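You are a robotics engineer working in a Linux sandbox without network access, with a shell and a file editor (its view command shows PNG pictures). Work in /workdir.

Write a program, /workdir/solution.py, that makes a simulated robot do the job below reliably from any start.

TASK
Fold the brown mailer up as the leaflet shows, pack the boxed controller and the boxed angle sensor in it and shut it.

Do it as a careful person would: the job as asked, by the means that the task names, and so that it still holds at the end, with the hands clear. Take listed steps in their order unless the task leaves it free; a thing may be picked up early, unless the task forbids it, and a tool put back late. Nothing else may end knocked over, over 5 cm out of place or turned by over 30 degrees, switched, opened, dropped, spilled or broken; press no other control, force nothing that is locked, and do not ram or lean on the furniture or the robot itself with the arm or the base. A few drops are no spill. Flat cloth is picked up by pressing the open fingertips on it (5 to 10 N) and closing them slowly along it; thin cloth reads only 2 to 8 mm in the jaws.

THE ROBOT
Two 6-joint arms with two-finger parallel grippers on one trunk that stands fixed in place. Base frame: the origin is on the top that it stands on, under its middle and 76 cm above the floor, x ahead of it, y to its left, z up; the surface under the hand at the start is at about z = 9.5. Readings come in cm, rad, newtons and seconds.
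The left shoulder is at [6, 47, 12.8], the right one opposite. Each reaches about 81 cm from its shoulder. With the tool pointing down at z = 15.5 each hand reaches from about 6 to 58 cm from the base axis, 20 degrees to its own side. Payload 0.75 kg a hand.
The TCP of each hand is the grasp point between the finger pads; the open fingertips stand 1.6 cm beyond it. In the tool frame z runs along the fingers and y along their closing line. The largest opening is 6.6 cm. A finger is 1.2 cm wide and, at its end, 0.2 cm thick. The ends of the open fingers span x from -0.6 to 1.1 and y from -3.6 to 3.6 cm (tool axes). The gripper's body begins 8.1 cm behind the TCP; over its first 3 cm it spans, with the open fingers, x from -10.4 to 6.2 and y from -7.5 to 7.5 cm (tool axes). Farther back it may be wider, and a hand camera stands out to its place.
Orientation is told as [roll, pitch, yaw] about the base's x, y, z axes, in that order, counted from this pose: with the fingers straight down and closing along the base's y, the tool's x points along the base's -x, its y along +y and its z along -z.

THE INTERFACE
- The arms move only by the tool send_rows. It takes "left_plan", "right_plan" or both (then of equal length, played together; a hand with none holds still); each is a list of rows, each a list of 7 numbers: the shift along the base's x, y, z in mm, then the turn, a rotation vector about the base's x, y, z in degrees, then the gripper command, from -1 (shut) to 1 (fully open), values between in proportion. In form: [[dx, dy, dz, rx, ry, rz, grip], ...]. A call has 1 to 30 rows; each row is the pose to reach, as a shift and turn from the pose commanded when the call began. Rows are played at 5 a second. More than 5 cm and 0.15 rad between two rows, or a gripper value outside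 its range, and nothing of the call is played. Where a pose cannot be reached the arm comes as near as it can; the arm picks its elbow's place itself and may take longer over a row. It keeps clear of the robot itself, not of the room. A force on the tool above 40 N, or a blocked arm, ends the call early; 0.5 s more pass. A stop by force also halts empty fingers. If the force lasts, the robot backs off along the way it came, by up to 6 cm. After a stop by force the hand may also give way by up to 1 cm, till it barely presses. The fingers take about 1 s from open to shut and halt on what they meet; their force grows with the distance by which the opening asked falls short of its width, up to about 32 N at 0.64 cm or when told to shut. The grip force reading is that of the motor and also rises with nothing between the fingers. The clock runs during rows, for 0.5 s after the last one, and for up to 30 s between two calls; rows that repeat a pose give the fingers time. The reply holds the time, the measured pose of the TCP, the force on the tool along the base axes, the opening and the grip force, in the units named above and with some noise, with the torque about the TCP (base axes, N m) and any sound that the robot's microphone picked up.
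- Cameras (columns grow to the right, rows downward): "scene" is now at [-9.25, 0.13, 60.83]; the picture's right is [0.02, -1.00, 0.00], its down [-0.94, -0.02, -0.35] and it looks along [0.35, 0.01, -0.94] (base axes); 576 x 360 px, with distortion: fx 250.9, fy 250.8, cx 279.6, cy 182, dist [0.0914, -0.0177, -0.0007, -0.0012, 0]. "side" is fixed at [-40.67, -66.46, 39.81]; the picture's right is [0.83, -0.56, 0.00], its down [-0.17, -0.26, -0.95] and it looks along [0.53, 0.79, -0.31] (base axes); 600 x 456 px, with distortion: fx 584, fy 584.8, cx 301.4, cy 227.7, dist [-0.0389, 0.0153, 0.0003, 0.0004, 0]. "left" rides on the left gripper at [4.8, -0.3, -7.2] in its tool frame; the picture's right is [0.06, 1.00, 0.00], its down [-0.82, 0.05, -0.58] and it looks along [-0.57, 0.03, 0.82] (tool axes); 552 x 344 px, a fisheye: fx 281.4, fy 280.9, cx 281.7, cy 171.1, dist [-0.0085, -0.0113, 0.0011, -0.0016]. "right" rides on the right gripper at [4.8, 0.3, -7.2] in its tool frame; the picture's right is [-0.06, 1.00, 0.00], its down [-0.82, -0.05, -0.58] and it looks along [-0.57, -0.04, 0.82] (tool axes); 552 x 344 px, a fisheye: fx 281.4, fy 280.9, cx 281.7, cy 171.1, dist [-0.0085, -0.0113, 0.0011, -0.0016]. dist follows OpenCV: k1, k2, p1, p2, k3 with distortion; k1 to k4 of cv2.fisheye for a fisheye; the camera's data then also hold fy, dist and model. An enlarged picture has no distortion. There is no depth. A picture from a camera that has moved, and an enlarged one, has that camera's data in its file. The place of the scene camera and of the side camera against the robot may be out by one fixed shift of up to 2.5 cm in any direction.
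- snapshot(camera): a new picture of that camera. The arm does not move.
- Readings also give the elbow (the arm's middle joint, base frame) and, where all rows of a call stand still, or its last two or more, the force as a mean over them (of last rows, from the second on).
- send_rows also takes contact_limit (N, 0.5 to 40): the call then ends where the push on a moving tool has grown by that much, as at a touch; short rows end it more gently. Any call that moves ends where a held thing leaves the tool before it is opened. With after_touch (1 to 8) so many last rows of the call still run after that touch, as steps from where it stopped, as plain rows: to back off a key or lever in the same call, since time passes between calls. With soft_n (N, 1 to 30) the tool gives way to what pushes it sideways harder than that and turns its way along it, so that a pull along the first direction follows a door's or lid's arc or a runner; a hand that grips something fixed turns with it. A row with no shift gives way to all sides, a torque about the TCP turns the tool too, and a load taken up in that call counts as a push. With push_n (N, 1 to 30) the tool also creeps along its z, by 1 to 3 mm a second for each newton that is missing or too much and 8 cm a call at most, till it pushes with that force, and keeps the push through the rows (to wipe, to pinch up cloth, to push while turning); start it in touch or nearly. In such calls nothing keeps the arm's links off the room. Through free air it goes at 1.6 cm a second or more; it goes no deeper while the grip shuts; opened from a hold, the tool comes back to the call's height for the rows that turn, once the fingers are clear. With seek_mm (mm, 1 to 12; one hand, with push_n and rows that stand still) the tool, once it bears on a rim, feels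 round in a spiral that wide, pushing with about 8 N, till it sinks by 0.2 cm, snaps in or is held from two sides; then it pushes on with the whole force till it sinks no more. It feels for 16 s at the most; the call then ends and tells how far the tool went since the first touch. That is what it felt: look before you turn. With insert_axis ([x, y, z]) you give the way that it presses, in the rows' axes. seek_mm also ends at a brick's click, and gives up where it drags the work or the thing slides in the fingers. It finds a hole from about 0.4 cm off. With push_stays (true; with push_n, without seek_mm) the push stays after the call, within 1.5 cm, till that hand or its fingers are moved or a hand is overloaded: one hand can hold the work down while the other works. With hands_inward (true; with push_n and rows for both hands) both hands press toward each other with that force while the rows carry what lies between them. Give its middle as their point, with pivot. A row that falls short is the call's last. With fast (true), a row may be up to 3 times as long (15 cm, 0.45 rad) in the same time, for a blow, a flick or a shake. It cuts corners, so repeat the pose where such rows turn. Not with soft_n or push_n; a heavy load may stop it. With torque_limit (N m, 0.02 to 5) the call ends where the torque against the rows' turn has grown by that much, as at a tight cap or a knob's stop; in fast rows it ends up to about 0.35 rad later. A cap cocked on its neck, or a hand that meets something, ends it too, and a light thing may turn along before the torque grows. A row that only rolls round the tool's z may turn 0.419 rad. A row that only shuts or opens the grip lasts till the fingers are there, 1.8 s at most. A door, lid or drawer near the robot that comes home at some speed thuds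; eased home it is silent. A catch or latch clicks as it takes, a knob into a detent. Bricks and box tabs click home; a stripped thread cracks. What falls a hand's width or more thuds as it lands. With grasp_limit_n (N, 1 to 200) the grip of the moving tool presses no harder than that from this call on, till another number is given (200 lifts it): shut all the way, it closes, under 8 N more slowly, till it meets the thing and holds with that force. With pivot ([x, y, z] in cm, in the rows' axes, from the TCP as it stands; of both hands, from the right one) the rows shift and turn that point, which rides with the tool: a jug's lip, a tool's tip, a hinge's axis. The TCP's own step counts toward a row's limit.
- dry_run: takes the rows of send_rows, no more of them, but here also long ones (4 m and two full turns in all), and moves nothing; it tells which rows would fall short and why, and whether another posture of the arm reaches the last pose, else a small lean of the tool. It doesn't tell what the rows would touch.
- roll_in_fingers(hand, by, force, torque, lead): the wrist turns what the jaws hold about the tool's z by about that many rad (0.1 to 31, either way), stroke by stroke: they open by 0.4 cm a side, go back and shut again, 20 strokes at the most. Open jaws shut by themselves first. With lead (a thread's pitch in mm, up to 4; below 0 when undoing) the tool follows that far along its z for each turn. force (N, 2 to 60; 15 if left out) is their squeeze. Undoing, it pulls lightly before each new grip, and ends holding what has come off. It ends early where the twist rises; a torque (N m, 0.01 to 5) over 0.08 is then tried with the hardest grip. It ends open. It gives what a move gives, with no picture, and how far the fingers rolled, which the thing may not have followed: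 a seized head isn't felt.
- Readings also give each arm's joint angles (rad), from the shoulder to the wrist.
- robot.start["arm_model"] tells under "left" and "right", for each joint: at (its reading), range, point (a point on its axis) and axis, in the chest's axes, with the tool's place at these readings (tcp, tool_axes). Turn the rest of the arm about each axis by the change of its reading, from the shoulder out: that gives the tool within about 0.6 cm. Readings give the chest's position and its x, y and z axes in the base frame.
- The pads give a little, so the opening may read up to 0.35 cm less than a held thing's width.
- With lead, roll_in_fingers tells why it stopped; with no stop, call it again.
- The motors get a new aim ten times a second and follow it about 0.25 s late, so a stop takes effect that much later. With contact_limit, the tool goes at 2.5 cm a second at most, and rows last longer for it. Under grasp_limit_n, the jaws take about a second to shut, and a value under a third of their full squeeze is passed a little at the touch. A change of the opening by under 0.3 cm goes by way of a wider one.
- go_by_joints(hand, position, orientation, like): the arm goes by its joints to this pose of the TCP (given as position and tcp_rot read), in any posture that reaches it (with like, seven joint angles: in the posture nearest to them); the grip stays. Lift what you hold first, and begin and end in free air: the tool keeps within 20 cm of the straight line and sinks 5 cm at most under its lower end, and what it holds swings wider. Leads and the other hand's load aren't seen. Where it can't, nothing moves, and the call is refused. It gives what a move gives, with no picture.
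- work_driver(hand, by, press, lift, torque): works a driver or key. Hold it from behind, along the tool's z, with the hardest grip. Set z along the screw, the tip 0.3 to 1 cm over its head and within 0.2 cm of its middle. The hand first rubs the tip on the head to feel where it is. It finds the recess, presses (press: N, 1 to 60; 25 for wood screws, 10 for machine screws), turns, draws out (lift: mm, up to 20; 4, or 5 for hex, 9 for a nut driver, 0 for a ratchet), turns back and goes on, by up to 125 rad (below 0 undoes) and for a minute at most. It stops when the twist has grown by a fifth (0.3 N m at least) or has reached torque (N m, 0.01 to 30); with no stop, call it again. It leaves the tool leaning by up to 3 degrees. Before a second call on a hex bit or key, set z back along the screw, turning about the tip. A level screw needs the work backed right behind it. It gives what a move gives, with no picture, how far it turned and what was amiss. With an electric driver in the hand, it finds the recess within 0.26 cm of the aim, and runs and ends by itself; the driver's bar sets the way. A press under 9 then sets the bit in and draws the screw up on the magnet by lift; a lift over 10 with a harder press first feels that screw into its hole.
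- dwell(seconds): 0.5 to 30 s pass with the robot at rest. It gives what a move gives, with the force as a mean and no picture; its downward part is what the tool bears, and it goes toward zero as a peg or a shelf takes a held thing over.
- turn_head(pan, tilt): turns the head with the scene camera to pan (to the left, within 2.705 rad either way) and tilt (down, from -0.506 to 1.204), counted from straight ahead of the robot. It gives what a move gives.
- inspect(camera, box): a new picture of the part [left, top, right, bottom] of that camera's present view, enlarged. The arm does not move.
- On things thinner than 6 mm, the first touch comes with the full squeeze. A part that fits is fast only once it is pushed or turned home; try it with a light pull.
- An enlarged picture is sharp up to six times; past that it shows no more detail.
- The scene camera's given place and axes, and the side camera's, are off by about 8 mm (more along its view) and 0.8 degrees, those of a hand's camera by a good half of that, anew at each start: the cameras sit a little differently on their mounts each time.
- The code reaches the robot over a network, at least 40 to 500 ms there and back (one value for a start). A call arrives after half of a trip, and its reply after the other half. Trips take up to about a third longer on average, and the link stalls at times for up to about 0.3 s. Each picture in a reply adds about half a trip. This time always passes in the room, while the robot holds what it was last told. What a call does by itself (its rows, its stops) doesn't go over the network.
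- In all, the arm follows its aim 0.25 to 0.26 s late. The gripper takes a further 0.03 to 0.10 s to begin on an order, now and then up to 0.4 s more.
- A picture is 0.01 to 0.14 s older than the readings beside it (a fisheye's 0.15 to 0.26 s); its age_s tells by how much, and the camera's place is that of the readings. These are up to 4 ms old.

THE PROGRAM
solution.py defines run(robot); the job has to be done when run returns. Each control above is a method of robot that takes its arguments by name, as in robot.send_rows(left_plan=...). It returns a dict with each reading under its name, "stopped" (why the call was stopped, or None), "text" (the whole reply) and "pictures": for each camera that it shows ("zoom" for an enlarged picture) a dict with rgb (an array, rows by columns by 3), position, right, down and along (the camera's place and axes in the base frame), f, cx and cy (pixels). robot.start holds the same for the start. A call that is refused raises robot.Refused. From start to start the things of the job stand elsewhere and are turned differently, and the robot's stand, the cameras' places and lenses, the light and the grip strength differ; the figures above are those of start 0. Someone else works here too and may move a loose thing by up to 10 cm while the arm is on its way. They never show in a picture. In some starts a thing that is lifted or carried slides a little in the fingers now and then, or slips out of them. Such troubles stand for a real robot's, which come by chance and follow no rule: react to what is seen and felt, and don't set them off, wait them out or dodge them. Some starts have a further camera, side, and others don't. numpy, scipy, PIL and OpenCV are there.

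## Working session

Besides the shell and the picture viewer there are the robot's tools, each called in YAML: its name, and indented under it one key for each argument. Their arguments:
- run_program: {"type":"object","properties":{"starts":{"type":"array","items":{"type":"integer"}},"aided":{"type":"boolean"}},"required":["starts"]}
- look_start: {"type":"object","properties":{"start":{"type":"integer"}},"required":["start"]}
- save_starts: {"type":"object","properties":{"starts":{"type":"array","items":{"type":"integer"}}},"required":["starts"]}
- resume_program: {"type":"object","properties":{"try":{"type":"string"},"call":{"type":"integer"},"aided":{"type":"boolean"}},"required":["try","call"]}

Start 0 reads:
time_s: 0.0
left_position: [32.23, 14.66, 26.09]
left_tcp_rot: [0.009, 0.008, -0.004]
left_ft_force: [0.9, -0.5, 0.2]
left_torque: [0.0, 0.01, -0.02]
left_grip_width: 6.61
left_finger_force: 0.1
left_joint angles: [0.888, 0.22, 0.0, 1.175, 0.002, 1.759, 0.887]
left_elbow: [13.92, 37.67, 40.72]
right_position: [32.29, -14.45, 20.76]
right_tcp_rot: [-0.007, 0.009, 0.002]
right_ft_force: [0.9, -0.1, 0.5]
right_torque: [-0.02, 0.03, -0.01]
right_grip_width: 6.58
right_finger_force: 0.0
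right_joint angles: [0.89, 0.209, 0.0, 1.367, 0.002, 1.576, 0.888]
right_elbow: [13.62, -37.47, 40.64]
chest position: [0.01, -0.01, 12.8]
chest axes: [[1.0, -0.0002, 0.0], [0.0002, 1.0, 0.0], [0.0, 0.0, 1.0]]
head pan, tilt: [0.019, 1.211]
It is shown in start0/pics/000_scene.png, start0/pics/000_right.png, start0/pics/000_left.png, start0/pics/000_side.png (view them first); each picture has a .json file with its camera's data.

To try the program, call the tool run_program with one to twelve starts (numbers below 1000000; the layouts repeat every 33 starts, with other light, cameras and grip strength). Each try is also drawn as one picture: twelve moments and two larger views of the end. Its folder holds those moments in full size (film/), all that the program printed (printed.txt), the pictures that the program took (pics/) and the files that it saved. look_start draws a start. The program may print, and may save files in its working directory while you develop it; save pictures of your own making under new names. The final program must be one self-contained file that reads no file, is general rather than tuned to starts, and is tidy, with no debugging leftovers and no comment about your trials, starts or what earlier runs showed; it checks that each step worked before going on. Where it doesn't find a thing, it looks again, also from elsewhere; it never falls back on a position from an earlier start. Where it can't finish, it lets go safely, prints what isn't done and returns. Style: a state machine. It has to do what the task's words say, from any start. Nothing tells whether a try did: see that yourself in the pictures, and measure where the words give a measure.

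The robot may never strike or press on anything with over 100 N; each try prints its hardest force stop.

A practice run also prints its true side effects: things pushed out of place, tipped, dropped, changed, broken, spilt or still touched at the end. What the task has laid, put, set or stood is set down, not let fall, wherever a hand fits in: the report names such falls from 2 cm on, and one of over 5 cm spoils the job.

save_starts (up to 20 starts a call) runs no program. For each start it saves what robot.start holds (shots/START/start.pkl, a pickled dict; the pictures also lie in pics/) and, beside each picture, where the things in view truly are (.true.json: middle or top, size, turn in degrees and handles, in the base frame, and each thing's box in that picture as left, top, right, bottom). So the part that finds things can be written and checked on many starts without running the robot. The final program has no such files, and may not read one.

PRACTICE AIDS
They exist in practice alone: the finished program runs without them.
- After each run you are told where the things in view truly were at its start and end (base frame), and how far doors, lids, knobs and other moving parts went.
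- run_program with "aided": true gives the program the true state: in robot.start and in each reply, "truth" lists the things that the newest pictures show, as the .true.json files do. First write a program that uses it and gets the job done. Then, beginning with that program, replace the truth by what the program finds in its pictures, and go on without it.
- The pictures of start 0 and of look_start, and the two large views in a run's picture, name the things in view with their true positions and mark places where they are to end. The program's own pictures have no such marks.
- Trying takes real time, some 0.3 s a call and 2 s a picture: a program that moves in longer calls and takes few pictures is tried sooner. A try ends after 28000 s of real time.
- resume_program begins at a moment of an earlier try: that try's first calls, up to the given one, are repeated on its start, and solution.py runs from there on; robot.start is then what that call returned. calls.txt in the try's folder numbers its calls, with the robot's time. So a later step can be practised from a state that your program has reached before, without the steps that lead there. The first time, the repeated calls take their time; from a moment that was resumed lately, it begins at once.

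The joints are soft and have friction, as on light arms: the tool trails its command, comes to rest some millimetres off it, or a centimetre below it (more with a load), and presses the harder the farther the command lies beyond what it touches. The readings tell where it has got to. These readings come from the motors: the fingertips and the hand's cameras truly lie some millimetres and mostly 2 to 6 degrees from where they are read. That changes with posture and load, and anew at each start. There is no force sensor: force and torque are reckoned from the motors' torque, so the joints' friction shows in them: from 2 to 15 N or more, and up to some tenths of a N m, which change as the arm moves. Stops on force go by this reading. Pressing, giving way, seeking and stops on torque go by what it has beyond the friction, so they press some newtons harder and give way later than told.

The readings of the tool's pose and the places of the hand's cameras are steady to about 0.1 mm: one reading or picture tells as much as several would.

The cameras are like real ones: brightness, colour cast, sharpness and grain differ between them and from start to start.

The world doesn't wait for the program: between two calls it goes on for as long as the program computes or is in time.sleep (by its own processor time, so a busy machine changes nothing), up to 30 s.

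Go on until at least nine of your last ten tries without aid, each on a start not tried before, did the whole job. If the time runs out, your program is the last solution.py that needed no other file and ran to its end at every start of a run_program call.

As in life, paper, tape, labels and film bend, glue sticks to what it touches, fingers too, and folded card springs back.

```bash
cd /workdir; ls -laR . | head -60; cat start0/pics/*.json; nproc; free -g
```

```text
.:
total 16
drwxr-xr-x  4 agent agent 4096 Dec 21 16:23 .
drwxr-xr-x 22 root  root  4096 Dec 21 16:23 ..
drwxr-xr-x  2 agent agent 4096 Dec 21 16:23 pics
drwxr-xr-x  3 agent agent 4096 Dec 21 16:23 start0

./pics:
total 8
drwxr-xr-x 2 agent agent 4096 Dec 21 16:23 .
drwxr-xr-x 4 agent agent 4096 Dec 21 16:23 ..

./start0:
total 12
drwxr-xr-x 3 agent agent 4096 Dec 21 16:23 .
drwxr-xr-x 4 agent agent 4096 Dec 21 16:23 ..
drwxr-xr-x 2 agent agent 4096 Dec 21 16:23 pics

./start0/pics:
total 1152
drwxr-xr-x 2 agent agent   4096 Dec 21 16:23 .
drwxr-xr-x 3 agent agent   4096 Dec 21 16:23 ..
-rw-r--r-- 1 agent agent    273 Jan  1  1970 000_left.json
-rw-r--r-- 1 agent agent 236407 Jan  1  1970 000_left.png
-rw-r--r-- 1 agent agent    274 Jan  1  1970 000_right.json
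-rw-r--r-- 1 agent agent 248249 Jan  1  1970 000_right.png
-rw-r--r-- 1 agent agent    273 Jan  1  1970 000_scene.json
-rw-r--r-- 1 agent agent 297546 Jan  1  1970 000_scene.png
-rw-r--r-- 1 agent agent    275 Jan  1  1970 000_side.json
-rw-r--r-- 1 agent agent 365508 Jan  1  1970 000_side.png
{"position": [27.43, 14.26, 33.21], "right": [-0.0583, 0.9982, 0.0106], "down": [0.8214, 0.0418, 0.5688], "along": [0.5674, 0.0419, -0.8224], "f": 281.4, "cx": 281.7, "cy": 171.1, "fy": 280.9, "dist": [-0.0085, -0.0113, 0.0011, -0.0016], "model": "fisheye", "age_s": 0.198}{"position": [27.54, -14.16, 28.0], "right": [0.0574, 0.9984, -0.0065], "down": [0.8217, -0.0435, 0.5682], "along": [0.567, -0.0379, -0.8229], "f": 281.4, "cx": 281.7, "cy": 171.1, "fy": 280.9, "dist": [-0.0085, -0.0113, 0.0011, -0.0016], "model": "fisheye", "age_s": 0.216}{"position": [-9.25, 0.13, 60.83], "right": [0.0188, -0.9998, 0.0], "down": [-0.936, -0.0176, -0.3515], "along": [0.3514, 0.0066, -0.9362], "f": 250.9, "cx": 279.6, "cy": 182.0, "fy": 250.8, "dist": [0.0914, -0.0177, -0.0007, -0.0012, 0], "model": "radial", "age_s": 0.046}{"position": [-40.67, -66.46, 39.81], "right": [0.8311, -0.5561, 0.0], "down": [-0.1712, -0.2559, -0.9514], "along": [0.5291, 0.7908, -0.3078], "f": 584.0, "cx": 301.4, "cy": 227.7, "fy": 584.8, "dist": [-0.0389, 0.0153, 0.0003, 0.0004, 0], "model": "radial", "age_s": 0.067}2
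               total        used        free      shared  buff/cache   available
Mem:               3           0           3           0           0           3
Swap:              0           0           0
```

View /workdir/start0/pics/000_scene.png

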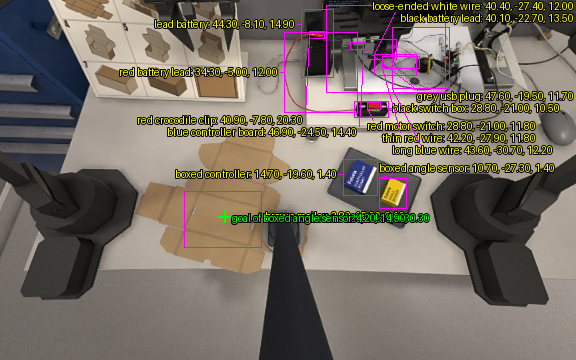

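View /workdir/start0/pics/000_right.png

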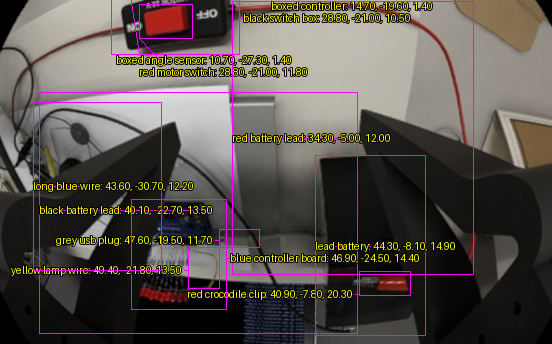

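View /workdir/start0/pics/000_left.png

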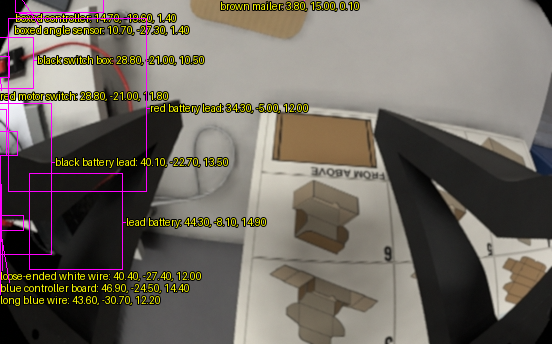

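View /workdir/start0/pics/000_side.png

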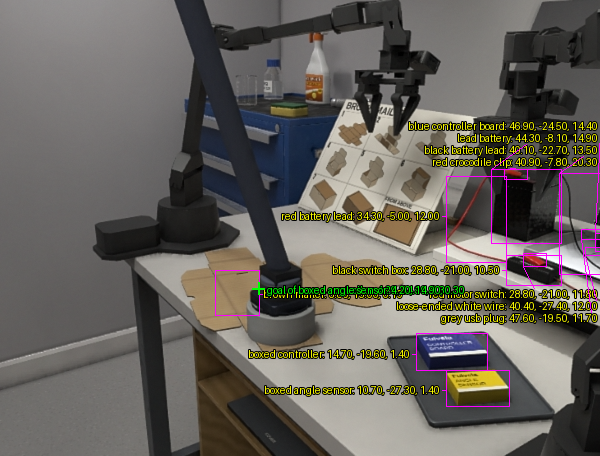

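save_starts:
  starts: [0,1,2,3,4,5,6,7,8,9,10,11,12,13,14,15,16,17,18,19]

```text
shots/0: start.pkl, pics/000_scene.true.json, pics/000_right.true.json, pics/000_left.true.json, pics/000_side.true.json
shots/1: start.pkl, pics/000_scene.true.json, pics/000_right.true.json, pics/000_left.true.json, pics/000_side.true.json
shots/2: start.pkl, pics/000_scene.true.json, pics/000_right.true.json, pics/000_left.true.json, pics/000_side.true.json
shots/3: start.pkl, pics/000_scene.true.json, pics/000_right.true.json, pics/000_left.true.json, pics/000_side.true.json
shots/4: start.pkl, pics/000_scene.true.json, pics/000_right.true.json, pics/000_left.true.json, pics/000_side.true.json
shots/5: start.pkl, pics/000_scene.true.json, pics/000_right.true.json, pics/000_left.true.json, pics/000_side.true.json
shots/6: start.pkl, pics/000_scene.true.json, pics/000_right.true.json, pics/000_left.true.json, pics/000_side.true.json
shots/7: start.pkl, pics/000_scene.true.json, pics/000_right.true.json, pics/000_left.true.json, pics/000_side.true.json
shots/8: start.pkl, pics/000_scene.true.json, pics/000_right.true.json, pics/000_left.true.json, pics/000_side.true.json
shots/9: start.pkl, pics/000_scene.true.json, pics/000_right.true.json, pics/000_left.true.json, pics/000_side.true.json
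shots/10: start.pkl, pics/000_scene.true.json, pics/000_right.true.json, pics/000_left.true.json, pics/000_side.true.json
shots/11: start.pkl, pics/000_scene.true.json, pics/000_right.true.json, pics/000_left.true.json, pics/000_side.true.json
shots/12: start.pkl, pics/000_scene.true.json, pics/000_right.true.json, pics/000_left.true.json, pics/000_side.true.json
shots/13: start.pkl, pics/000_scene.true.json, pics/000_right.true.json, pics/000_left.true.json, pics/000_side.true.json
shots/14: start.pkl, pics/000_scene.true.json, pics/000_right.true.json, pics/000_left.true.json, pics/000_side.true.json
shots/15: start.pkl, pics/000_scene.true.json, pics/000_right.true.json, pics/000_left.true.json, pics/000_side.true.json
shots/16: start.pkl, pics/000_scene.true.json, pics/000_right.true.json, pics/000_left.true.json, pics/000_side.true.json
shots/17: start.pkl, pics/000_scene.true.json, pics/000_right.true.json, pics/000_left.true.json, pics/000_side.true.json
shots/18: start.pkl, pics/000_scene.true.json, pics/000_right.true.json, pics/000_left.true.json, pics/000_side.true.json
shots/19: start.pkl, pics/000_scene.true.json, pics/000_right.true.json, pics/000_left.true.json, pics/000_side.true.json
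```

save_starts:
  starts: [20,21,22,23,24,25,26,27,28,29,30,31,32]

```text
shots/20: start.pkl, pics/000_scene.true.json, pics/000_right.true.json, pics/000_left.true.json, pics/000_side.true.json
shots/21: start.pkl, pics/000_scene.true.json, pics/000_right.true.json, pics/000_left.true.json, pics/000_side.true.json
shots/22: start.pkl, pics/000_scene.true.json, pics/000_right.true.json, pics/000_left.true.json, pics/000_side.true.json
shots/23: start.pkl, pics/000_scene.true.json, pics/000_right.true.json, pics/000_left.true.json, pics/000_side.true.json
shots/24: start.pkl, pics/000_scene.true.json, pics/000_right.true.json, pics/000_left.true.json, pics/000_side.true.json
shots/25: start.pkl, pics/000_scene.true.json, pics/000_right.true.json, pics/000_left.true.json, pics/000_side.true.json
shots/26: start.pkl, pics/000_scene.true.json, pics/000_right.true.json, pics/000_left.true.json, pics/000_side.true.json
shots/27: start.pkl, pics/000_scene.true.json, pics/000_right.true.json, pics/000_left.true.json, pics/000_side.true.json
shots/28: start.pkl, pics/000_scene.true.json, pics/000_right.true.json, pics/000_left.true.json, pics/000_side.true.json
shots/29: start.pkl, pics/000_scene.true.json, pics/000_right.true.json, pics/000_left.true.json, pics/000_side.true.json
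shots/30: start.pkl, pics/000_scene.true.json, pics/000_right.true.json, pics/000_left.true.json, pics/000_side.true.json
shots/31: start.pkl, pics/000_scene.true.json, pics/000_right.true.json, pics/000_left.true.json, pics/000_side.true.json
shots/32: start.pkl, pics/000_scene.true.json, pics/000_right.true.json, pics/000_left.true.json, pics/000_side.true.json
```

```bash
cd /workdir; ls shots/0 shots/0/pics; cat shots/0/pics/000_scene.true.json; python3 -c "
import pickle
d=pickle.load(open('shots/0/start.pkl','rb'))
for k,v in d.items():
    if k=='pictures':
        for c,p in v.items(): print(c,{a:(b if a!='rgb' else b.shape) for a,b in p.items()})
    else: print(k,repr(v))
"; python3 -V; pip list 2>/dev/null
```

```text
shots/0:
pics
start.pkl

shots/0/pics:
000_left.json
000_left.png
000_left.true.json
000_right.json
000_right.png
000_right.true.json
000_scene.json
000_scene.png
000_scene.true.json
000_side.json
000_side.png
000_side.true.json
{"time_s": 0.0, "things": [{"name": "brown mailer", "centre": [3.8, 15.0, 0.1], "size": [16.4, 9.7, 0.2], "yaw": -104.0, "tilt": 0, "foot_top_z": [0.0, 0.3], "box": [184, 191, 261, 247]}, {"name": "boxed controller", "centre": [14.7, -19.6, 1.4], "size": [7.8, 5.6, 2.0], "yaw": -27.0, "tilt": 0, "foot_top_z": [0.4, 2.4], "box": [343, 159, 377, 195]}, {"name": "brown mailer inside", "top": [4.2, 14.9, 0.3], "size": [12.2, 7.1], "yaw": -104.0}, {"name": "boxed angle sensor", "centre": [10.7, -27.3, 1.4], "size": [6.2, 4.0, 1.9], "yaw": -27.0, "tilt": 0, "foot_top_z": [0.4, 2.3], "box": [379, 178, 406, 208]}, {"name": "red crocodile clip", "centre": [40.9, -7.8, 20.3], "size": [4.4, 1.2, 1.0], "yaw": -85.0, "tilt": 0, "foot_top_z": [19.8, 20.8], "box": [309, 31, 324, 38]}, {"name": "red motor switch", "centre": [28.8, -21.0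, 11.8], "handles": [[28.8, -21.1, 12.1]], "moves": "turns", "axis": [1.0, 0.0, 0.0], "pivot": [28.8, -21.0, 11.6], "now": 12.0, "shut_open": [-12.0, 12.0], "box": [367, 102, 380, 109]}, {"name": "black switch box", "centre": [28.8, -21.0, 10.5], "size": [7.0, 3.2, 2.0], "yaw": -90.0, "tilt": 0, "foot_top_z": [9.5, 11.5], "box": [354, 101, 388, 117]}, {"name": "red battery lead", "centre": [34.3, -5.0, 12.0], "corners": [[40.9, -5.2, 20.4], [39.0, 0.2, 12.0], [28.6, -9.8, 9.7], [28.8, -17.1, 10.3]], "top_z": 20.4, "box": [284, 32, 357, 112]}, {"name": "black battery lead", "centre": [40.1, -22.7, 13.5], "corners": [[48.1, -9.4, 20.3], [48.1, -9.4, 20.3], [34.4, -36.0, 10.9], [35.8, -37.9, 11.3]], "top_z": 20.4, "box": [326, 5, 445, 92]}, {"name": "lead battery", "centre": [44.3, -8.1, 14.9], "size": [6.8, 9.1, 10.7], "yaw": -85.0, "tilt": 0, "foot_top_z": [9.5, 20.2], "box": [301, 9, 333, 77]}, {"name": "loose-ended white wire", "centre": [40.4, -27.4, 12.0], "corners": [[40.0, -22.6, 10.9], [39.6, -22.2, 10.9], [40.3, -32.2, 11.7], [40.6, -32.5, 11.5]], "top_z": 13.6, "box": [374, 54, 416, 75]}, {"name": "grey usb plug", "centre": [47.6, -19.5, 11.7], "size": [1.1, 1.3, 3.4], "yaw": 75.0, "tilt": 90, "foot_top_z": [11.2, 12.3], "box": [350, 42, 365, 49]}, {"name": "thin red wire", "centre": [42.2, -27.9, 11.8], "corners": [[44.1, -25.2, 12.1], [41.6, -25.0, 11.2], [42.1, -33.2, 12.3], [42.1, -33.2, 12.3]], "top_z": 12.7, "box": [382, 56, 419, 68]}, {"name": "blue controller board", "centre": [46.9, -24.5, 14.4], "size": [7.2, 6.1, 8.0], "yaw": 57.0, "tilt": 90, "foot_top_z": [10.8, 18.0], "box": [363, 39, 396, 59]}, {"name": "yellow lamp wire", "centre": [49.4, -21.8, 13.5], "corners": [[49.6, -20.8, 14.5], [49.6, -20.8, 14.0], [48.8, -24.0, 12.2], [48.8, -24.0, 12.2]],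 "top_z": 16.1}, {"name": "long blue wire", "centre": [43.6, -30.7, 12.2], "corners": [[51.9, -32.1, 13.5], [49.1, -27.3, 12.1], [34.3, -35.2, 11.2], [36.0, -39.2, 11.6]], "top_z": 13.8, "box": [392, 27, 449, 88]}]}stopped None
text 'time_s: 0.0\nleft_position: [32.23, 14.66, 26.09]\nleft_tcp_rot: [0.009, 0.008, -0.004]\nleft_ft_force: [0.9, -0.5, 0.2]\nleft_torque: [0.0, 0.01, -0.02]\nleft_grip_width: 6.61\nleft_finger_force: 0.1\nleft_joint angles: [0.888, 0.22, 0.0, 1.175, 0.002, 1.759, 0.887]\nleft_elbow: [13.92, 37.67, 40.72]\nright_position: [32.29, -14.45, 20.76]\nright_tcp_rot: [-0.007, 0.009, 0.002]\nright_ft_force: [0.9, -0.1, 0.5]\nright_torque: [-0.02, 0.03, -0.01]\nright_grip_width: 6.58\nright_finger_force: 0.0\nright_joint angles: [0.89, 0.209, 0.0, 1.367, 0.002, 1.576, 0.888]\nright_elbow: [13.62, -37.47, 40.64]\nchest position: [0.01, -0.01, 12.8]\nchest axes: [[1.0, -0.0002, 0.0], [0.0002, 1.0, 0.0], [0.0, 0.0, 1.0]]\nhead pan, tilt: [0.019, 1.211]'
time_s 0.0
left_position [32.23, 14.66, 26.09]
left_tcp_rot [0.009, 0.008, -0.004]
left_ft_force [0.9, -0.5, 0.2]
left_torque [0.0, 0.01, -0.02]
left_grip_width 6.61
left_finger_force 0.1
left_joint angles [0.888, 0.22, 0.0, 1.175, 0.002, 1.759, 0.887]
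left_elbow [13.92, 37.67, 40.72]
right_position [32.29, -14.45, 20.76]
right_tcp_rot [-0.007, 0.009, 0.002]
right_ft_force [0.9, -0.1, 0.5]
right_torque [-0.02, 0.03, -0.01]
right_grip_width 6.58
right_finger_force 0.0
right_joint angles [0.89, 0.209, 0.0, 1.367, 0.002, 1.576, 0.888]
right_elbow [13.62, -37.47, 40.64]
chest position [0.01, -0.01, 12.8]
chest axes [[1.0, -0.0002, 0.0], [0.0002, 1.0, 0.0], [0.0, 0.0, 1.0]]
head pan, tilt [0.019, 1.211]
scene {'position': array([-9.25,  0.13, 60.83]), 'right': array([ 0.0188, -0.9998,  0.    ]), 'down': array([-0.936 , -0.0176, -0.3515]), 'along': array([ 0.3514,  0.0066, -0.9362]), 'f': 250.9, 'cx': 279.6, 'cy': 182.0, 'fy': 250.8, 'dist': array([ 0.0914, -0.0177, -0.0007, -0.0012,  0.    ]), 'model': 'radial', 'age_s': 0.046, 'rgb': (360, 576, 3)}
right {'position': array([ 27.54, -14.16,  28.  ]), 'right': array([ 0.0574,  0.9984, -0.0065]), 'down': array([ 0.8217, -0.0435,  0.5682]), 'along': array([ 0.567 , -0.0379, -0.8229]), 'f': 281.4, 'cx': 281.7, 'cy': 171.1, 'fy': 280.9, 'dist': array([-0.0085, -0.0113,  0.0011, -0.0016]), 'model': 'fisheye', 'age_s': 0.216, 'rgb': (344, 552, 3)}
left {'position': array([27.43, 14.26, 33.21]), 'right': array([-0.0583,  0.9982,  0.0106]), 'down': array([0.8214, 0.0418, 0.5688]), 'along': array([ 0.5674,  0.0419, -0.8224]), 'f': 281.4, 'cx': 281.7, 'cy': 171.1, 'fy': 280.9, 'dist': array([-0.0085, -0.0113,  0.0011, -0.0016]), 'model': 'fisheye', 'age_s': 0.198, 'rgb': (344, 552, 3)}
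side {'position': array([-40.67, -66.46,  39.81]), 'right': array([ 0.8311, -0.5561,  0.    ]), 'down': array([-0.1712, -0.2559, -0.9514]), 'along': array([ 0.5291,  0.7908, -0.3078]), 'f': 584.0, 'cx': 301.4, 'cy': 227.7, 'fy': 584.8, 'dist': array([-0.0389,  0.0153,  0.0003,  0.0004,  0.    ]), 'model': 'radial', 'age_s': 0.067, 'rgb': (456, 600, 3)}
arm_model {'left': {'at': [0.88907, 0.21939, 0.0, 1.17478, 0.0014, 1.76016, 0.88575], 'range': [[-3.05433, 3.05433], [-1.81514, 1.22173], [0.0, 0.0], [0.03491, 3.10669], [-3.05433, 3.05433], [-1.8326, 2.19911], [-3.05433, 3.05433]], 'point': [[6.0, 47.0, -4.8], [6.0, 47.0, 0.0], [6.0, 47.0, 0.0], [13.78, 37.42, 27.99], [26.18, 22.13, 31.5], [32.39, 14.49, 33.26], [32.29, 14.58, 22.79]], 'axis': [[0.0, 0.0, -1.0], [0.7765, 0.6301, 0.0], [0.0, 0.0, 0.0], [0.7765, 0.6301, 0.0], [-0.6203, 0.7644, -0.1758], [0.7766, 0.63, -0.0013], [0.009, -0.009, 0.9999]], 'slides': [False, False, False, False, False, False, False], 'tcp': [32.21, 14.66, 13.29], 'tool_axes': [[-1.0, 0.0027, 0.0082], [0.0027, 1.0, 0.0089], [-0.0082, 0.009, -0.9999]]}, 'right': {'at': [0.89029, 0.20926, 0.0, 1.36729, 0.00262, 1.57673, 0.88802], 'range': [[-3.05433, 3.05433], [-1.81514, 1.22173], [0.0, 0.0], [0.03491, 3.10669], [-3.05433, 3.05433], [-1.8326, 2.19911], [-3.05433, 3.05433]], 'point': [[6.0, -47.0, -4.8], [6.0, -47.0, 0.0], [6.0, -47.0, 0.0], [13.59, -37.63, 28.11], [26.17, -22.08, 28.0], [32.46, -14.31, 27.94], [32.36, -14.39, 17.46]], 'axis': [[0.0, 0.0, 1.0], [-0.7773, 0.6292, 0.0], [0.0, 0.0, 0.0], [-0.7773, 0.6292, 0.0], [0.6292, 0.7773, -0.0058], [-0.7773, 0.6292, 0.0025], [-0.0093, -0.0075, -0.9999]], 'slides': [False, False, False, False, False, False, False], 'tcp': [32.28, -14.46, 7.96], 'tool_axes': [[-1.0, -0.0014, 0.0086], [-0.0015, 1.0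, -0.0075], [-0.0085, -0.0075, -0.9999]]}}
Python 3.13.15
```

```bash
cd /workdir; python3 -c "
import pickle,json
for s in range(33):
    d=pickle.load(open(f'shots/{s}/start.pkl','rb'))
    t=json.load(open(f'shots/{s}/pics/000_scene.true.json'))['things']
    o={x['name']:x for x in t}
    def f(n):
        x=o.get(n)
        return None if x is None else (x.get('centre',x.get('top')),x['size'],x['yaw'])
    print(s,list(d['pictures']),f('brown mailer'),f('boxed controller'),f('boxed angle sensor'),d['pictures']['scene']['position'], d['chest position'])
"
python3 -c "
import numpy,scipy,cv2,PIL;print(numpy.__version__,scipy.__version__,cv2.__version__,PIL.__version__)
try:
  import matplotlib; print('mpl')
except Exception as e: print(e)
try:
  import mujoco; print('mj')
except Exception as e: print(e)
"
python3 -c "
import pickle,numpy as np
from PIL import Image
ims=[pickle.load(open(f'shots/{s}/start.pkl','rb'))['pictures']['scene']['rgb'] for s in range(12)]
Image.fromarray(np.vstack([np.hstack(ims[i*3:i*3+3]) for i in range(4)])).save('/tmp/m.png')
"
```

```text
0 ['scene', 'right', 'left', 'side'] ([3.8, 15.0, 0.1], [16.4, 9.7, 0.2], -104.0) ([14.7, -19.6, 1.4], [7.8, 5.6, 2.0], -27.0) ([10.7, -27.3, 1.4], [6.2, 4.0, 1.9], -27.0) [-9.25  0.13 60.83] [0.01, -0.01, 12.8]
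1 ['scene', 'right', 'left', 'side'] ([8.9, 17.0, 0.1], [16.4, 9.7, 0.2], -50.0) ([19.4, -23.3, 1.4], [7.8, 5.6, 2.0], -79.0) ([10.9, -24.9, 1.4], [6.2, 4.0, 1.9], -79.0) [-8.74  0.3  61.16] [0.0, 0.01, 12.8]
2 ['scene', 'right', 'left', 'side'] ([6.2, 17.6, 0.1], [16.4, 9.7, 0.2], -96.0) ([10.2, -19.0, 1.4], [7.8, 5.6, 2.0], -100.0) ([1.6, -17.6, 1.4], [6.2, 4.0, 1.9], -100.0) [-9.32  3.42 61.33] [0.0, -0.02, 12.81]
3 ['scene', 'right', 'left', 'side'] ([2.7, 16.3, 0.1], [16.4, 9.7, 0.2], -68.0) ([8.9, -21.3, 1.4], [7.8, 5.6, 2.0], 60.0) ([16.4, -25.6, 1.4], [6.2, 4.0, 1.9], 60.0) [-8.69 -1.48 61.3 ] [-0.0, 0.02, 12.8]
4 ['scene', 'right', 'left', 'side'] ([11.7, 15.1, 0.1], [16.4, 9.7, 0.2], -122.0) ([11.9, -23.2, 1.4], [7.8, 5.6, 2.0], -137.0) ([5.9, -16.8, 1.4], [6.2, 4.0, 1.9], -137.0) [-9.26 -2.11 61.03] [-0.01, -0.02, 12.8]
5 ['scene', 'right', 'left', 'side'] ([2.4, 15.6, 0.1], [16.4, 9.7, 0.2], -102.0) ([8.8, -22.1, 1.4], [7.8, 5.6, 2.0], 173.0) ([9.8, -13.5, 1.4], [6.2, 4.0, 1.9], 173.0) [-9.17 -0.74 60.91] [0.02, -0.01, 12.79]
6 ['scene', 'right', 'left', 'side'] ([10.2, 20.3, 0.1], [16.4, 9.7, 0.2], -81.0) ([19.2, -19.4, 1.4], [7.8, 5.6, 2.0], -35.0) ([14.2, -26.6, 1.4], [6.2, 4.0, 1.9], -35.0) [-8.76  0.5  61.16] [-0.0, -0.0, 12.81]
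7 ['scene', 'right', 'left', 'side'] ([10.7, 18.4, 0.1], [16.4, 9.7, 0.2], -105.0) ([13.5, -15.0, 1.4], [7.8, 5.6, 2.0], -80.0) ([4.9, -16.4, 1.4], [6.2, 4.0, 1.9], -80.0) [-9.13 -0.37 60.91] [0.01, -0.02, 12.79]
8 ['scene', 'right', 'left', 'side'] ([6.8, 16.0, 0.1], [16.4, 9.7, 0.2], -124.0) ([11.3, -20.4, 1.4], [7.8, 5.6, 2.0], 13.0) ([13.2, -28.9, 1.4], [6.2, 4.0, 1.9], 13.0) [-8.85 -0.71 61.12] [0.01, 0.01, 12.79]
9 ['scene', 'right', 'left', 'side'] ([3.3, 15.7, 0.1], [16.4, 9.7, 0.2], -115.0) ([17.9, -17.1, 1.4], [7.8, 5.6, 2.0], -106.0) ([9.5, -14.8, 1.4], [6.2, 4.0, 1.9], -106.0) [-9.46 -2.11 60.91] [-0.01, -0.0, 12.8]
10 ['scene', 'right', 'left', 'side'] ([4.6, 16.1, 0.1], [16.4, 9.7, 0.2], -112.0) ([12.2, -30.9, 1.4], [7.8, 5.6, 2.0], -172.0) ([11.0, -22.2, 1.4], [6.2, 4.0, 1.9], -172.0) [-9.83 -1.92 60.65] [-0.0, -0.01, 12.82]
11 ['scene', 'right', 'left', 'side'] ([8.5, 23.3, 0.1], [16.4, 9.7, 0.2], -108.0) ([13.6, -16.5, 1.4], [7.8, 5.6, 2.0], -96.0) ([5.0, -15.5, 1.4], [6.2, 4.0, 1.9], -96.0) [-9.13 -0.35 60.91] [0.0, -0.01, 12.8]
12 ['scene', 'right', 'left', 'side'] ([6.8, 26.4, 0.1], [16.4, 9.7, 0.2], -91.0) ([0.8, -16.8, 1.4], [7.8, 5.6, 2.0], 58.0) ([8.1, -21.4, 1.4], [6.2, 4.0, 1.9], 58.0) [-9.15 -0.55 60.92] [-0.0, 0.01, 12.79]
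13 ['scene', 'right', 'left', 'side'] ([3.3, 18.7, 0.1], [16.4, 9.7, 0.2], -83.0) ([1.1, -24.3, 1.4], [7.8, 5.6, 2.0], 152.0) ([5.2, -16.6, 1.4], [6.2, 4.0, 1.9], 152.0) [-9.44 -2.08 60.91] [0.0, -0.0, 12.81]
14 ['scene', 'right', 'left', 'side'] ([3.6, 21.0, 0.1], [16.4, 9.7, 0.2], -82.0) ([15.9, -22.3, 1.4], [7.8, 5.6, 2.0], -25.0) ([12.2, -30.2, 1.4], [6.2, 4.0, 1.9], -25.0) [-9.18  0.88 60.91] [-0.02, -0.02, 12.79]
15 ['scene', 'right', 'left', 'side'] ([5.7, 24.4, 0.1], [16.4, 9.7, 0.2], -67.0) ([9.8, -17.3, 1.4], [7.8, 5.6, 2.0], 30.0) ([14.2, -24.8, 1.4], [6.2, 4.0, 1.9], 30.0) [-9.31  1.6  60.91] [0.01, -0.01, 12.79]
16 ['scene', 'right', 'left', 'side'] ([9.5, 17.4, 0.1], [16.4, 9.7, 0.2], -93.0) ([17.2, -18.3, 1.4], [7.8, 5.6, 2.0], -99.0) ([8.6, -16.9, 1.4], [6.2, 4.0, 1.9], -99.0) [-8.07  1.57 61.79] [0.01, -0.01, 12.79]
17 ['scene', 'right', 'left', 'side'] ([15.8, 29.0, 0.1], [16.4, 9.7, 0.2], -46.0) ([14.2, -20.7, 1.4], [7.8, 5.6, 2.0], -61.0) ([6.5, -24.8, 1.4], [6.2, 4.0, 1.9], -61.0) [-9.18 -0.87 60.91] [0.02, 0.02, 12.81]
18 ['scene', 'right', 'left', 'side'] ([10.4, 21.0, 0.1], [16.4, 9.7, 0.2], -68.0) ([8.6, -22.5, 1.4], [7.8, 5.6, 2.0], -96.0) ([-0.1, -21.6, 1.4], [6.2, 4.0, 1.9], -96.0) [-8.03  1.33 61.79] [0.01, 0.0, 12.8]
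19 ['scene', 'right', 'left', 'side'] ([0.9, 15.8, 0.1], [16.4, 9.7, 0.2], -67.0) ([2.6, -15.7, 1.4], [7.8, 5.6, 2.0], -12.0) ([0.8, -24.2, 1.4], [6.2, 4.0, 1.9], -12.0) [-9.58 -2.46 60.91] [0.0, 0.0, 12.79]
20 ['scene', 'right', 'left', 'side'] ([6.0, 22.7, 0.1], [16.4, 9.7, 0.2], -51.0) ([16.5, -8.5, 1.4], [7.8, 5.6, 2.0], 11.0) ([18.2, -17.0, 1.4], [6.2, 4.0, 1.9], 11.0) [-9.47  2.15 60.91] [0.0, -0.0, 12.81]
21 ['scene', 'right', 'left', 'side'] ([12.3, 13.7, 0.1], [16.4, 9.7, 0.2], -84.0) ([15.9, -24.1, 1.4], [7.8, 5.6, 2.0], -155.0) ([12.2, -16.2, 1.4], [6.2, 4.0, 1.9], -155.0) [-8.5  -0.78 61.36] [0.01, 0.01, 12.81]
22 ['scene', 'right', 'left', 'side'] ([10.0, 15.5, 0.1], [16.4, 9.7, 0.2], -84.0) ([12.8, -26.4, 1.4], [7.8, 5.6, 2.0], -146.0) ([7.9, -19.2, 1.4], [6.2, 4.0, 1.9], -146.0) [-9.8  -2.97 60.91] [-0.01, -0.0, 12.81]
23 ['scene', 'right', 'left', 'side'] ([12.8, 19.5, 0.1], [16.4, 9.7, 0.2], -120.0) ([3.7, -20.8, 1.4], [7.8, 5.6, 2.0], 122.0) ([11.1, -16.3, 1.4], [6.2, 4.0, 1.9], 122.0) [-9.38 -1.84 60.92] [0.01, -0.01, 12.8]
24 ['scene', 'right', 'left', 'side'] ([7.1, 28.1, 0.1], [16.4, 9.7, 0.2], -103.0) ([14.3, -19.5, 1.4], [7.8, 5.6, 2.0], 169.0) ([15.9, -10.9, 1.4], [6.2, 4.0, 1.9], 169.0) [-9.44  2.06 60.92] [0.01, -0.01, 12.81]
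25 ['scene', 'right', 'left', 'side'] ([9.7, 19.6, 0.1], [16.4, 9.7, 0.2], -77.0) ([13.7, -15.7, 1.4], [7.8, 5.6, 2.0], -95.0) ([5.0, -14.9, 1.4], [6.2, 4.0, 1.9], -95.0) [-7.74  0.47 61.94] [-0.01, 0.01, 12.8]
26 ['scene', 'right', 'left', 'side'] ([11.0, 20.7, 0.1], [16.4, 9.7, 0.2], -52.0) ([1.9, -17.8, 1.4], [7.8, 5.6, 2.0], 102.0) ([10.4, -15.9, 1.4], [6.2, 4.0, 1.9], 102.0) [-7.99 -1.81 61.89] [0.01, -0.01, 12.8]
27 ['scene', 'right', 'left', 'side'] ([1.9, 20.2, 0.1], [16.4, 9.7, 0.2], -61.0) ([5.5, -17.4, 1.4], [7.8, 5.6, 2.0], -10.0) ([3.9, -25.9, 1.4], [6.2, 4.0, 1.9], -10.0) [-9.14  0.56 60.91] [-0.01, 0.01, 12.77]
28 ['scene', 'right', 'left', 'side'] ([2.4, 16.2, 0.1], [16.4, 9.7, 0.2], -97.0) ([14.8, -25.4, 1.4], [7.8, 5.6, 2.0], -134.0) ([8.5, -19.3, 1.4], [6.2, 4.0, 1.9], -134.0) [-9.12  0.12 60.91] [0.0, 0.0, 12.81]
29 ['scene', 'right', 'left', 'side'] ([4.8, 17.3, 0.1], [16.4, 9.7, 0.2], -109.0) ([6.4, -22.6, 1.4], [7.8, 5.6, 2.0], 100.0) ([14.9, -21.1, 1.4], [6.2, 4.0, 1.9], 100.0) [-9.23 -0.5  60.86] [-0.01, 0.0, 12.8]
30 ['scene', 'right', 'left', 'side'] ([6.6, 17.2, 0.1], [16.4, 9.7, 0.2], -103.0) ([13.4, -19.7, 1.4], [7.8, 5.6, 2.0], -93.0) ([4.7, -19.3, 1.4], [6.2, 4.0, 1.9], -93.0) [-8.82  0.1  61.11] [-0.0, 0.01, 12.8]
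31 ['scene', 'right', 'left', 'side'] ([4.6, 21.8, 0.1], [16.4, 9.7, 0.2], -79.0) ([10.6, -26.7, 1.4], [7.8, 5.6, 2.0], 134.0) ([16.8, -20.6, 1.4], [6.2, 4.0, 1.9], 134.0) [-9.13 -0.41 60.91] [-0.0, -0.02, 12.79]
32 ['scene', 'right', 'left', 'side'] ([6.8, 23.8, 0.1], [16.4, 9.7, 0.2], -120.0) ([3.8, -26.1, 1.4], [7.8, 5.6, 2.0], -178.0) ([3.5, -17.4, 1.4], [6.2, 4.0, 1.9], -178.0) [-9.16  0.71 60.91] [-0.01, -0.01, 12.79]
2.3.5 1.16.1 4.12.0 12.3.0
No module named 'matplotlib'
mj
```

View /tmp/m.png

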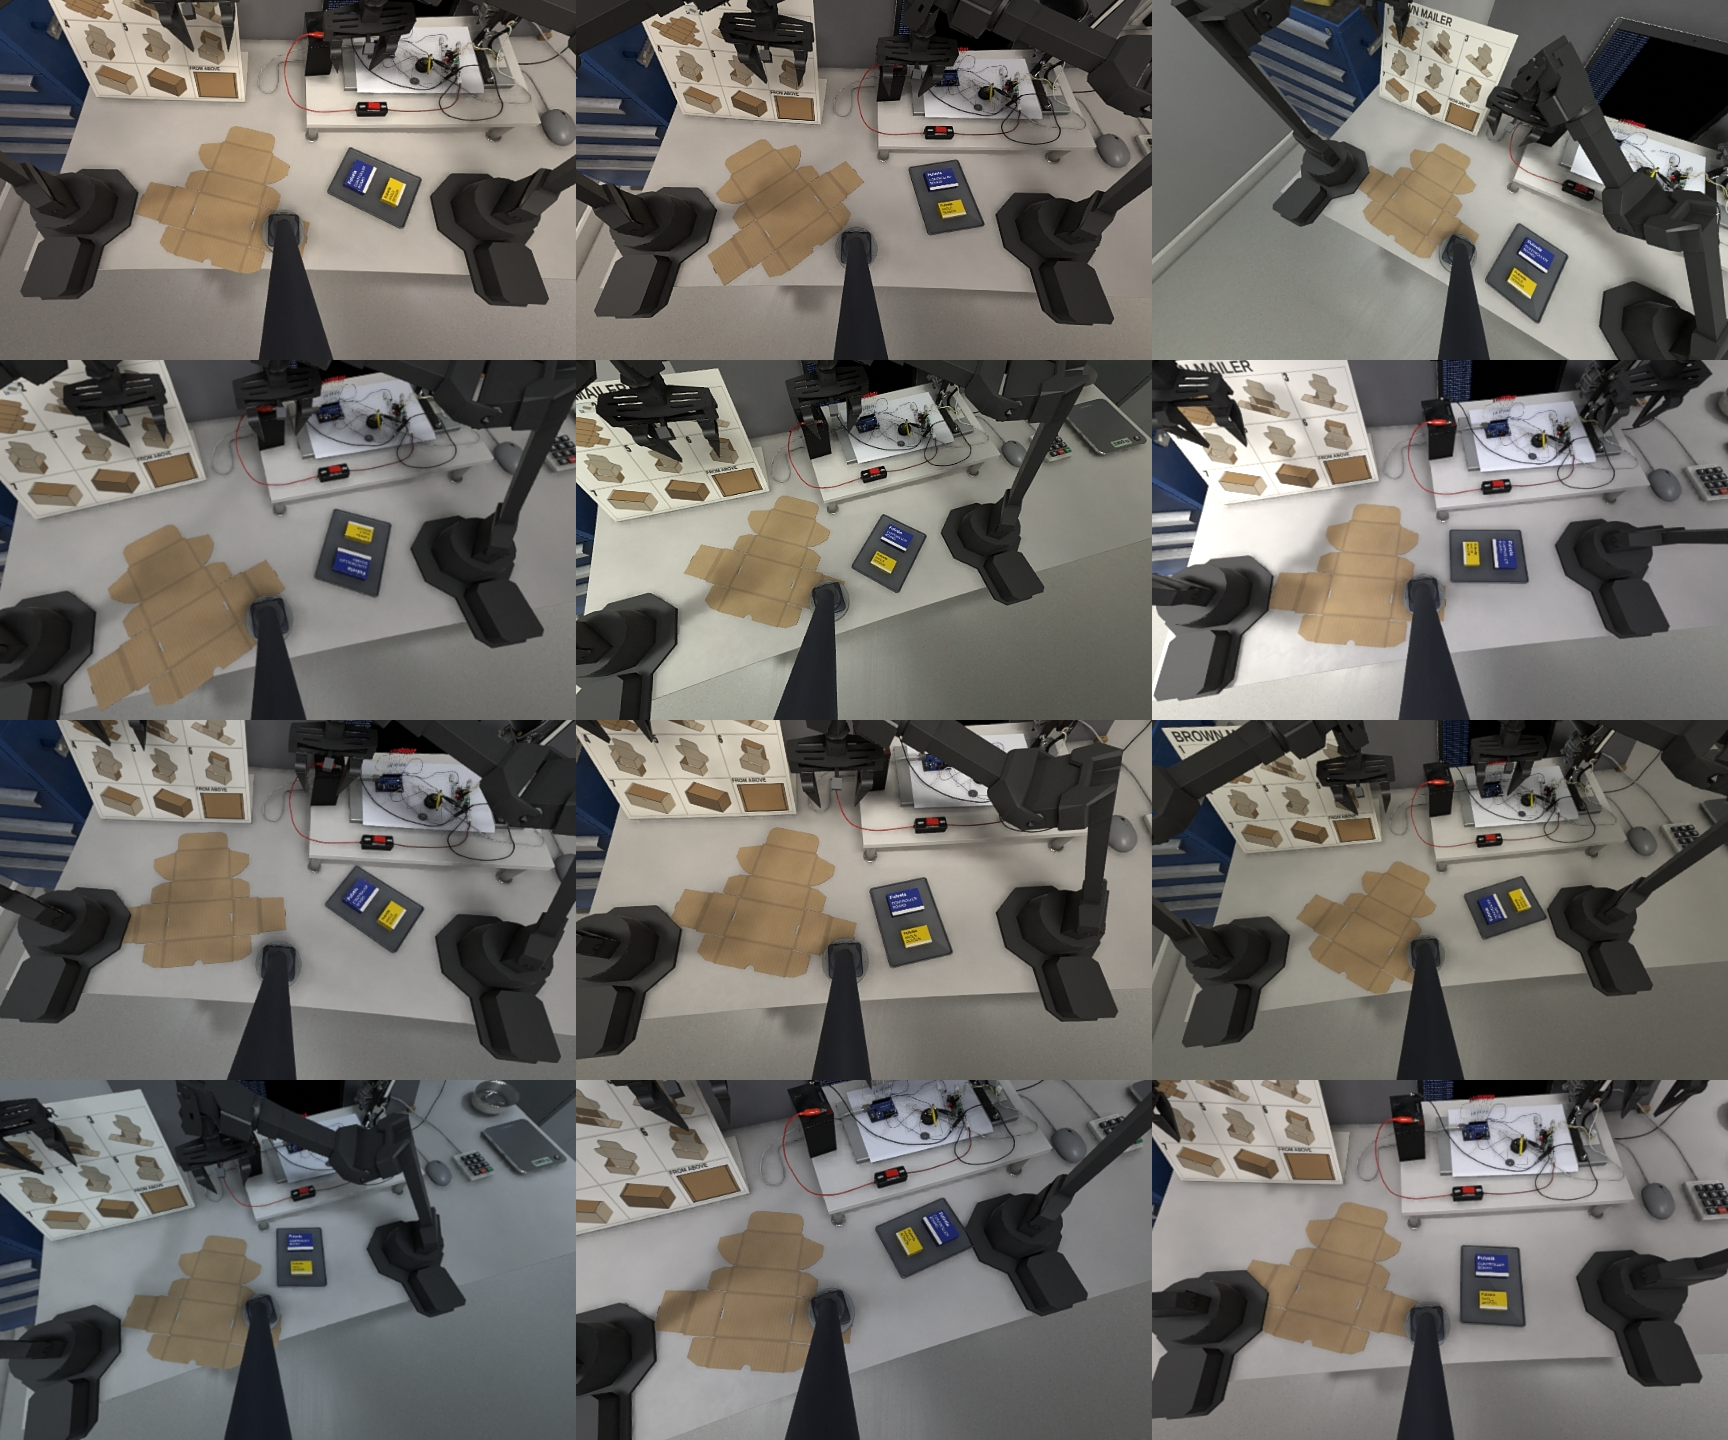

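```bash
cd /workdir; cat > solution.py <<'EOF'
import numpy as np
from PIL import Image
def run(robot):
    print([m for m in dir(robot) if not m.startswith('_')])
    r=robot.send_rows(left_plan=[[-10*i,20*i,15*i,0,0,0,1] for i in range(1,11)],right_plan=[[-5*i,-10*i,15*i,0,0,0,1] for i in range(1,11)])
    print(r['text']); print(r.keys(), list(r['pictures']))
    r=robot.turn_head(pan=0.5,tilt=0.8)
    print(r['text'])
    r=robot.snapshot(camera='scene')
    print(r['text'])
    r=robot.inspect(camera='scene',box=[180,80,400,260])
    print(r['text'], {k:(v if k!='rgb' else v.shape) for k,v in r['pictures']['zoom'].items()})
    r=robot.inspect(camera='side',box=[290,90,470,270])
    r=robot.turn_head(pan=0.0,tilt=1.204)
    r=robot.inspect(camera='scene',box=[110,110,320,290])
    r=robot.inspect(camera='scene',box=[110,160,220,260])
    r=robot.inspect(camera='scene',box=[190,160,300,260])
    r=robot.inspect(camera='side',box=[160,220,400,370])
EOF
```

```text
(no output)
```

run_program:
  starts: [6]
  aided: true

```text
start 6: the program ran to its end; ended at 7 s after 10 calls; force stops 0; side effects: none; picture: runs/003_start6/film.png
truly, at the start (base frame, cm): brown mailer middle [10.2, 20.3, 0.1], turned -81.0 degrees; boxed controller middle [19.2, -19.4, 1.4], turned -35.0 degrees; brown mailer inside top [10.6, 20.3, 0.3], turned -81.0 degrees; boxed angle sensor middle [14.2, -26.6, 1.4], turned -35.0 degrees; red crocodile clip middle [40.9, -7.8, 20.3], turned -85.0 degrees; red battery lead middle [34.3, -5.0, 12.0]; lead battery middle [44.3, -8.1, 14.9], turned -85.0 degrees; mailer leaflet middle [48.7, 32.6, 13.3], turned -86.0 degrees; red motor switch middle [28.8, -21.0, 11.8], turned to 12.0 degrees (shut -12.0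, open 12.0); black battery lead middle [40.1, -22.7, 13.5]; black switch box middle [28.8, -21.0, 10.5], turned -90.0 degrees; grey usb plug middle [47.6, -19.5, 11.7], turned 75.0 degrees; grey usb cable middle [49.0, -1.1, 4.1]; loose-ended white wire middle [40.4, -27.4, 12.0]; blue controller board middle [46.9, -24.5, 14.4], turned 57.0 degrees; thin red wire middle [42.2, -27.9, 11.8]
truly, at the end (base frame, cm): brown mailer middle [10.2, 20.3, 0.1], turned -81.0 degrees; boxed controller middle [19.2, -19.4, 1.4], turned -35.0 degrees; brown mailer inside top [10.6, 20.3, 0.3], turned -81.0 degrees; boxed angle sensor middle [14.2, -26.6, 1.4], turned -35.0 degrees; red crocodile clip middle [40.9, -7.8, 20.3], turned -85.0 degrees; red motor switch middle [28.8, -21.0, 11.8], turned to 12.0 degrees (shut -12.0, open 12.0); black battery lead middle [40.1, -22.7, 13.5]; black switch box middle [28.8, -21.0, 10.5], turned -90.0 degrees; red battery lead middle [34.3, -5.0, 12.0]; lead battery middle [44.3, -8.1, 14.9], turned -85.0 degrees; loose-ended white wire middle [40.4, -27.4, 12.0]; thin red wire middle [42.2, -27.9, 11.8]; yellow pointer middle [38.7, -34.0, 14.1], turned to 97.0 degrees (shut 0.0, open 140.0); grey usb plug middle [47.6, -19.5, 11.7], turned 75.0 degrees; blue controller board middle [46.9, -24.5, 14.4], turned 57.0 degrees; long blue wire middle [43.6, -30.7, 12.2]
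truly, parts that move: red motor switch turns from -12 (shut) to 12 (open) degrees: 12 at the start, 12 to 12 on the way, 12 at the end; yellow pointer turns from 0 (shut) to 140 (open) degrees: 97 at the start, 97 to 97 on the way, 97 at the end
['Refused', 'start']
time_s: 2.7
left_position: [30.71, 54.81, 37.83]
left_tcp_rot: [-0.007, 0.019, -0.002]
left_ft_force: [-1.3, -0.1, -2.9]
left_torque: [0.05, -0.05, 0.04]
left_grip_width: 6.61
left_finger_force: 0.1
left_joint angles: [-0.307, -0.195, 0.0, 1.265, 0.002, 2.093, -0.309]
left_elbow: [6.11, 47.22, 43.22]
right_position: [30.34, -15.73, 34.78]
right_tcp_rot: [-0.028, 0.021, 0.002]
right_ft_force: [-0.2, -0.2, -1.9]
right_torque: [0.1, -0.03, 0.04]
right_grip_width: 6.63
right_finger_force: 0.1
right_joint angles: [0.909, 0.29, 0.0, 0.763, 0.0, 2.124, 0.908]
right_elbow: [14.64, -35.68, 40.15]
left joints allow a turn about the tool's z of: [2.618, -3.316]
right joints allow a turn about the tool's z of: [2.094, -3.84]
chest position: [-0.0, -0.0, 12.81]
chest axes: [[1.0, 0.0, 0.0], [0.0, 1.0, 0.0], [0.0, 0.0, 1.0]]
head pan, tilt: [0.07, 1.164]
dict_keys(['stopped', 'text', 'time_s', 'left_position', 'left_tcp_rot', 'left_ft_force', 'left_torque', 'left_grip_width', 'left_finger_force', 'left_joint angles', 'left_elbow', 'right_position', 'right_tcp_rot', 'right_ft_force', 'right_torque', 'right_grip_width', 'right_finger_force', 'right_joint angles', 'right_elbow', "left joints allow a turn about the tool's z of", "right joints allow a turn about the tool's z of", 'chest position', 'chest axes', 'head pan, tilt', 'truth', 'pictures']) []
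time_s: 4.1
left_position: [30.68, 54.89, 37.92]
left_tcp_rot: [-0.007, 0.017, 0.0]
left_ft_force: [-0.1, -0.2, -3.0]
left_torque: [0.03, -0.07, 0.03]
left_grip_width: 6.61
left_finger_force: 0.0
left_joint angles: [-0.311, -0.195, 0.0, 1.262, 0.002, 2.094, -0.311]
left_elbow: [6.11, 47.22, 43.22]
right_position: [30.33, -15.77, 34.88]
right_tcp_rot: [-0.026, 0.019, 0.002]
right_ft_force: [-0.4, 0.0, -1.7]
right_torque: [0.07, -0.02, -0.03]
right_grip_width: 6.63
right_finger_force: 0.1
right_joint angles: [0.909, 0.288, 0.0, 0.759, 0.0, 2.126, 0.908]
right_elbow: [14.83, -35.69, 39.84]
chest position: [-0.0, -0.0, 12.81]
chest axes: [[1.0, 0.0, 0.0], [0.0, 1.0, 0.0], [0.0, 0.0, 1.0]]
head pan, tilt: [0.499, 0.799]
taken
2.01 times; it has an f, cx and cy of its own {'position': array([-6.75,  5.05, 64.45]), 'right': array([ 0.4789, -0.8778,  0.    ]), 'down': array([-0.6288, -0.3431, -0.6978]), 'along': array([ 0.6126,  0.3342, -0.7163]), 'f': 514.8, 'cx': 267.6, 'cy': 202.4, 'age_s': 0.025, 'rgb': (358, 576, 3)}
```

```bash
cd /workdir; ls -R runs/003_start6; cat runs/003_start6/calls.txt
```

```text
runs/003_start6:
calls.txt
film
film.png
pics
printed.txt
solution.py

runs/003_start6/film:
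00_0s.png
01_0s.png
02_0s.png
03_4s.png
04_4s.png
05_4s.png
06_4s.png
07_4s.png
08_4s.png
09_7s.png
10_7s.png
11_7s.png

runs/003_start6/pics:
000_left.json
000_left.png
000_right.json
000_right.png
000_scene.json
000_scene.png
000_side.json
000_side.png
003_scene.json
003_scene.png
004_zoom.json
004_zoom.png
005_zoom.json
005_zoom.png
007_zoom.json
007_zoom.png
008_zoom.json
008_zoom.png
009_zoom.json
009_zoom.png
010_zoom.json
010_zoom.png
1 2.7 s send_rows
2 4.1 s turn_head
3 4.2 s snapshot
4 4.5 s inspect
5 4.7 s inspect
6 6.3 s turn_head
7 6.4 s inspect
8 6.6 s inspect
9 6.8 s inspect
10 7.0 s inspect
```

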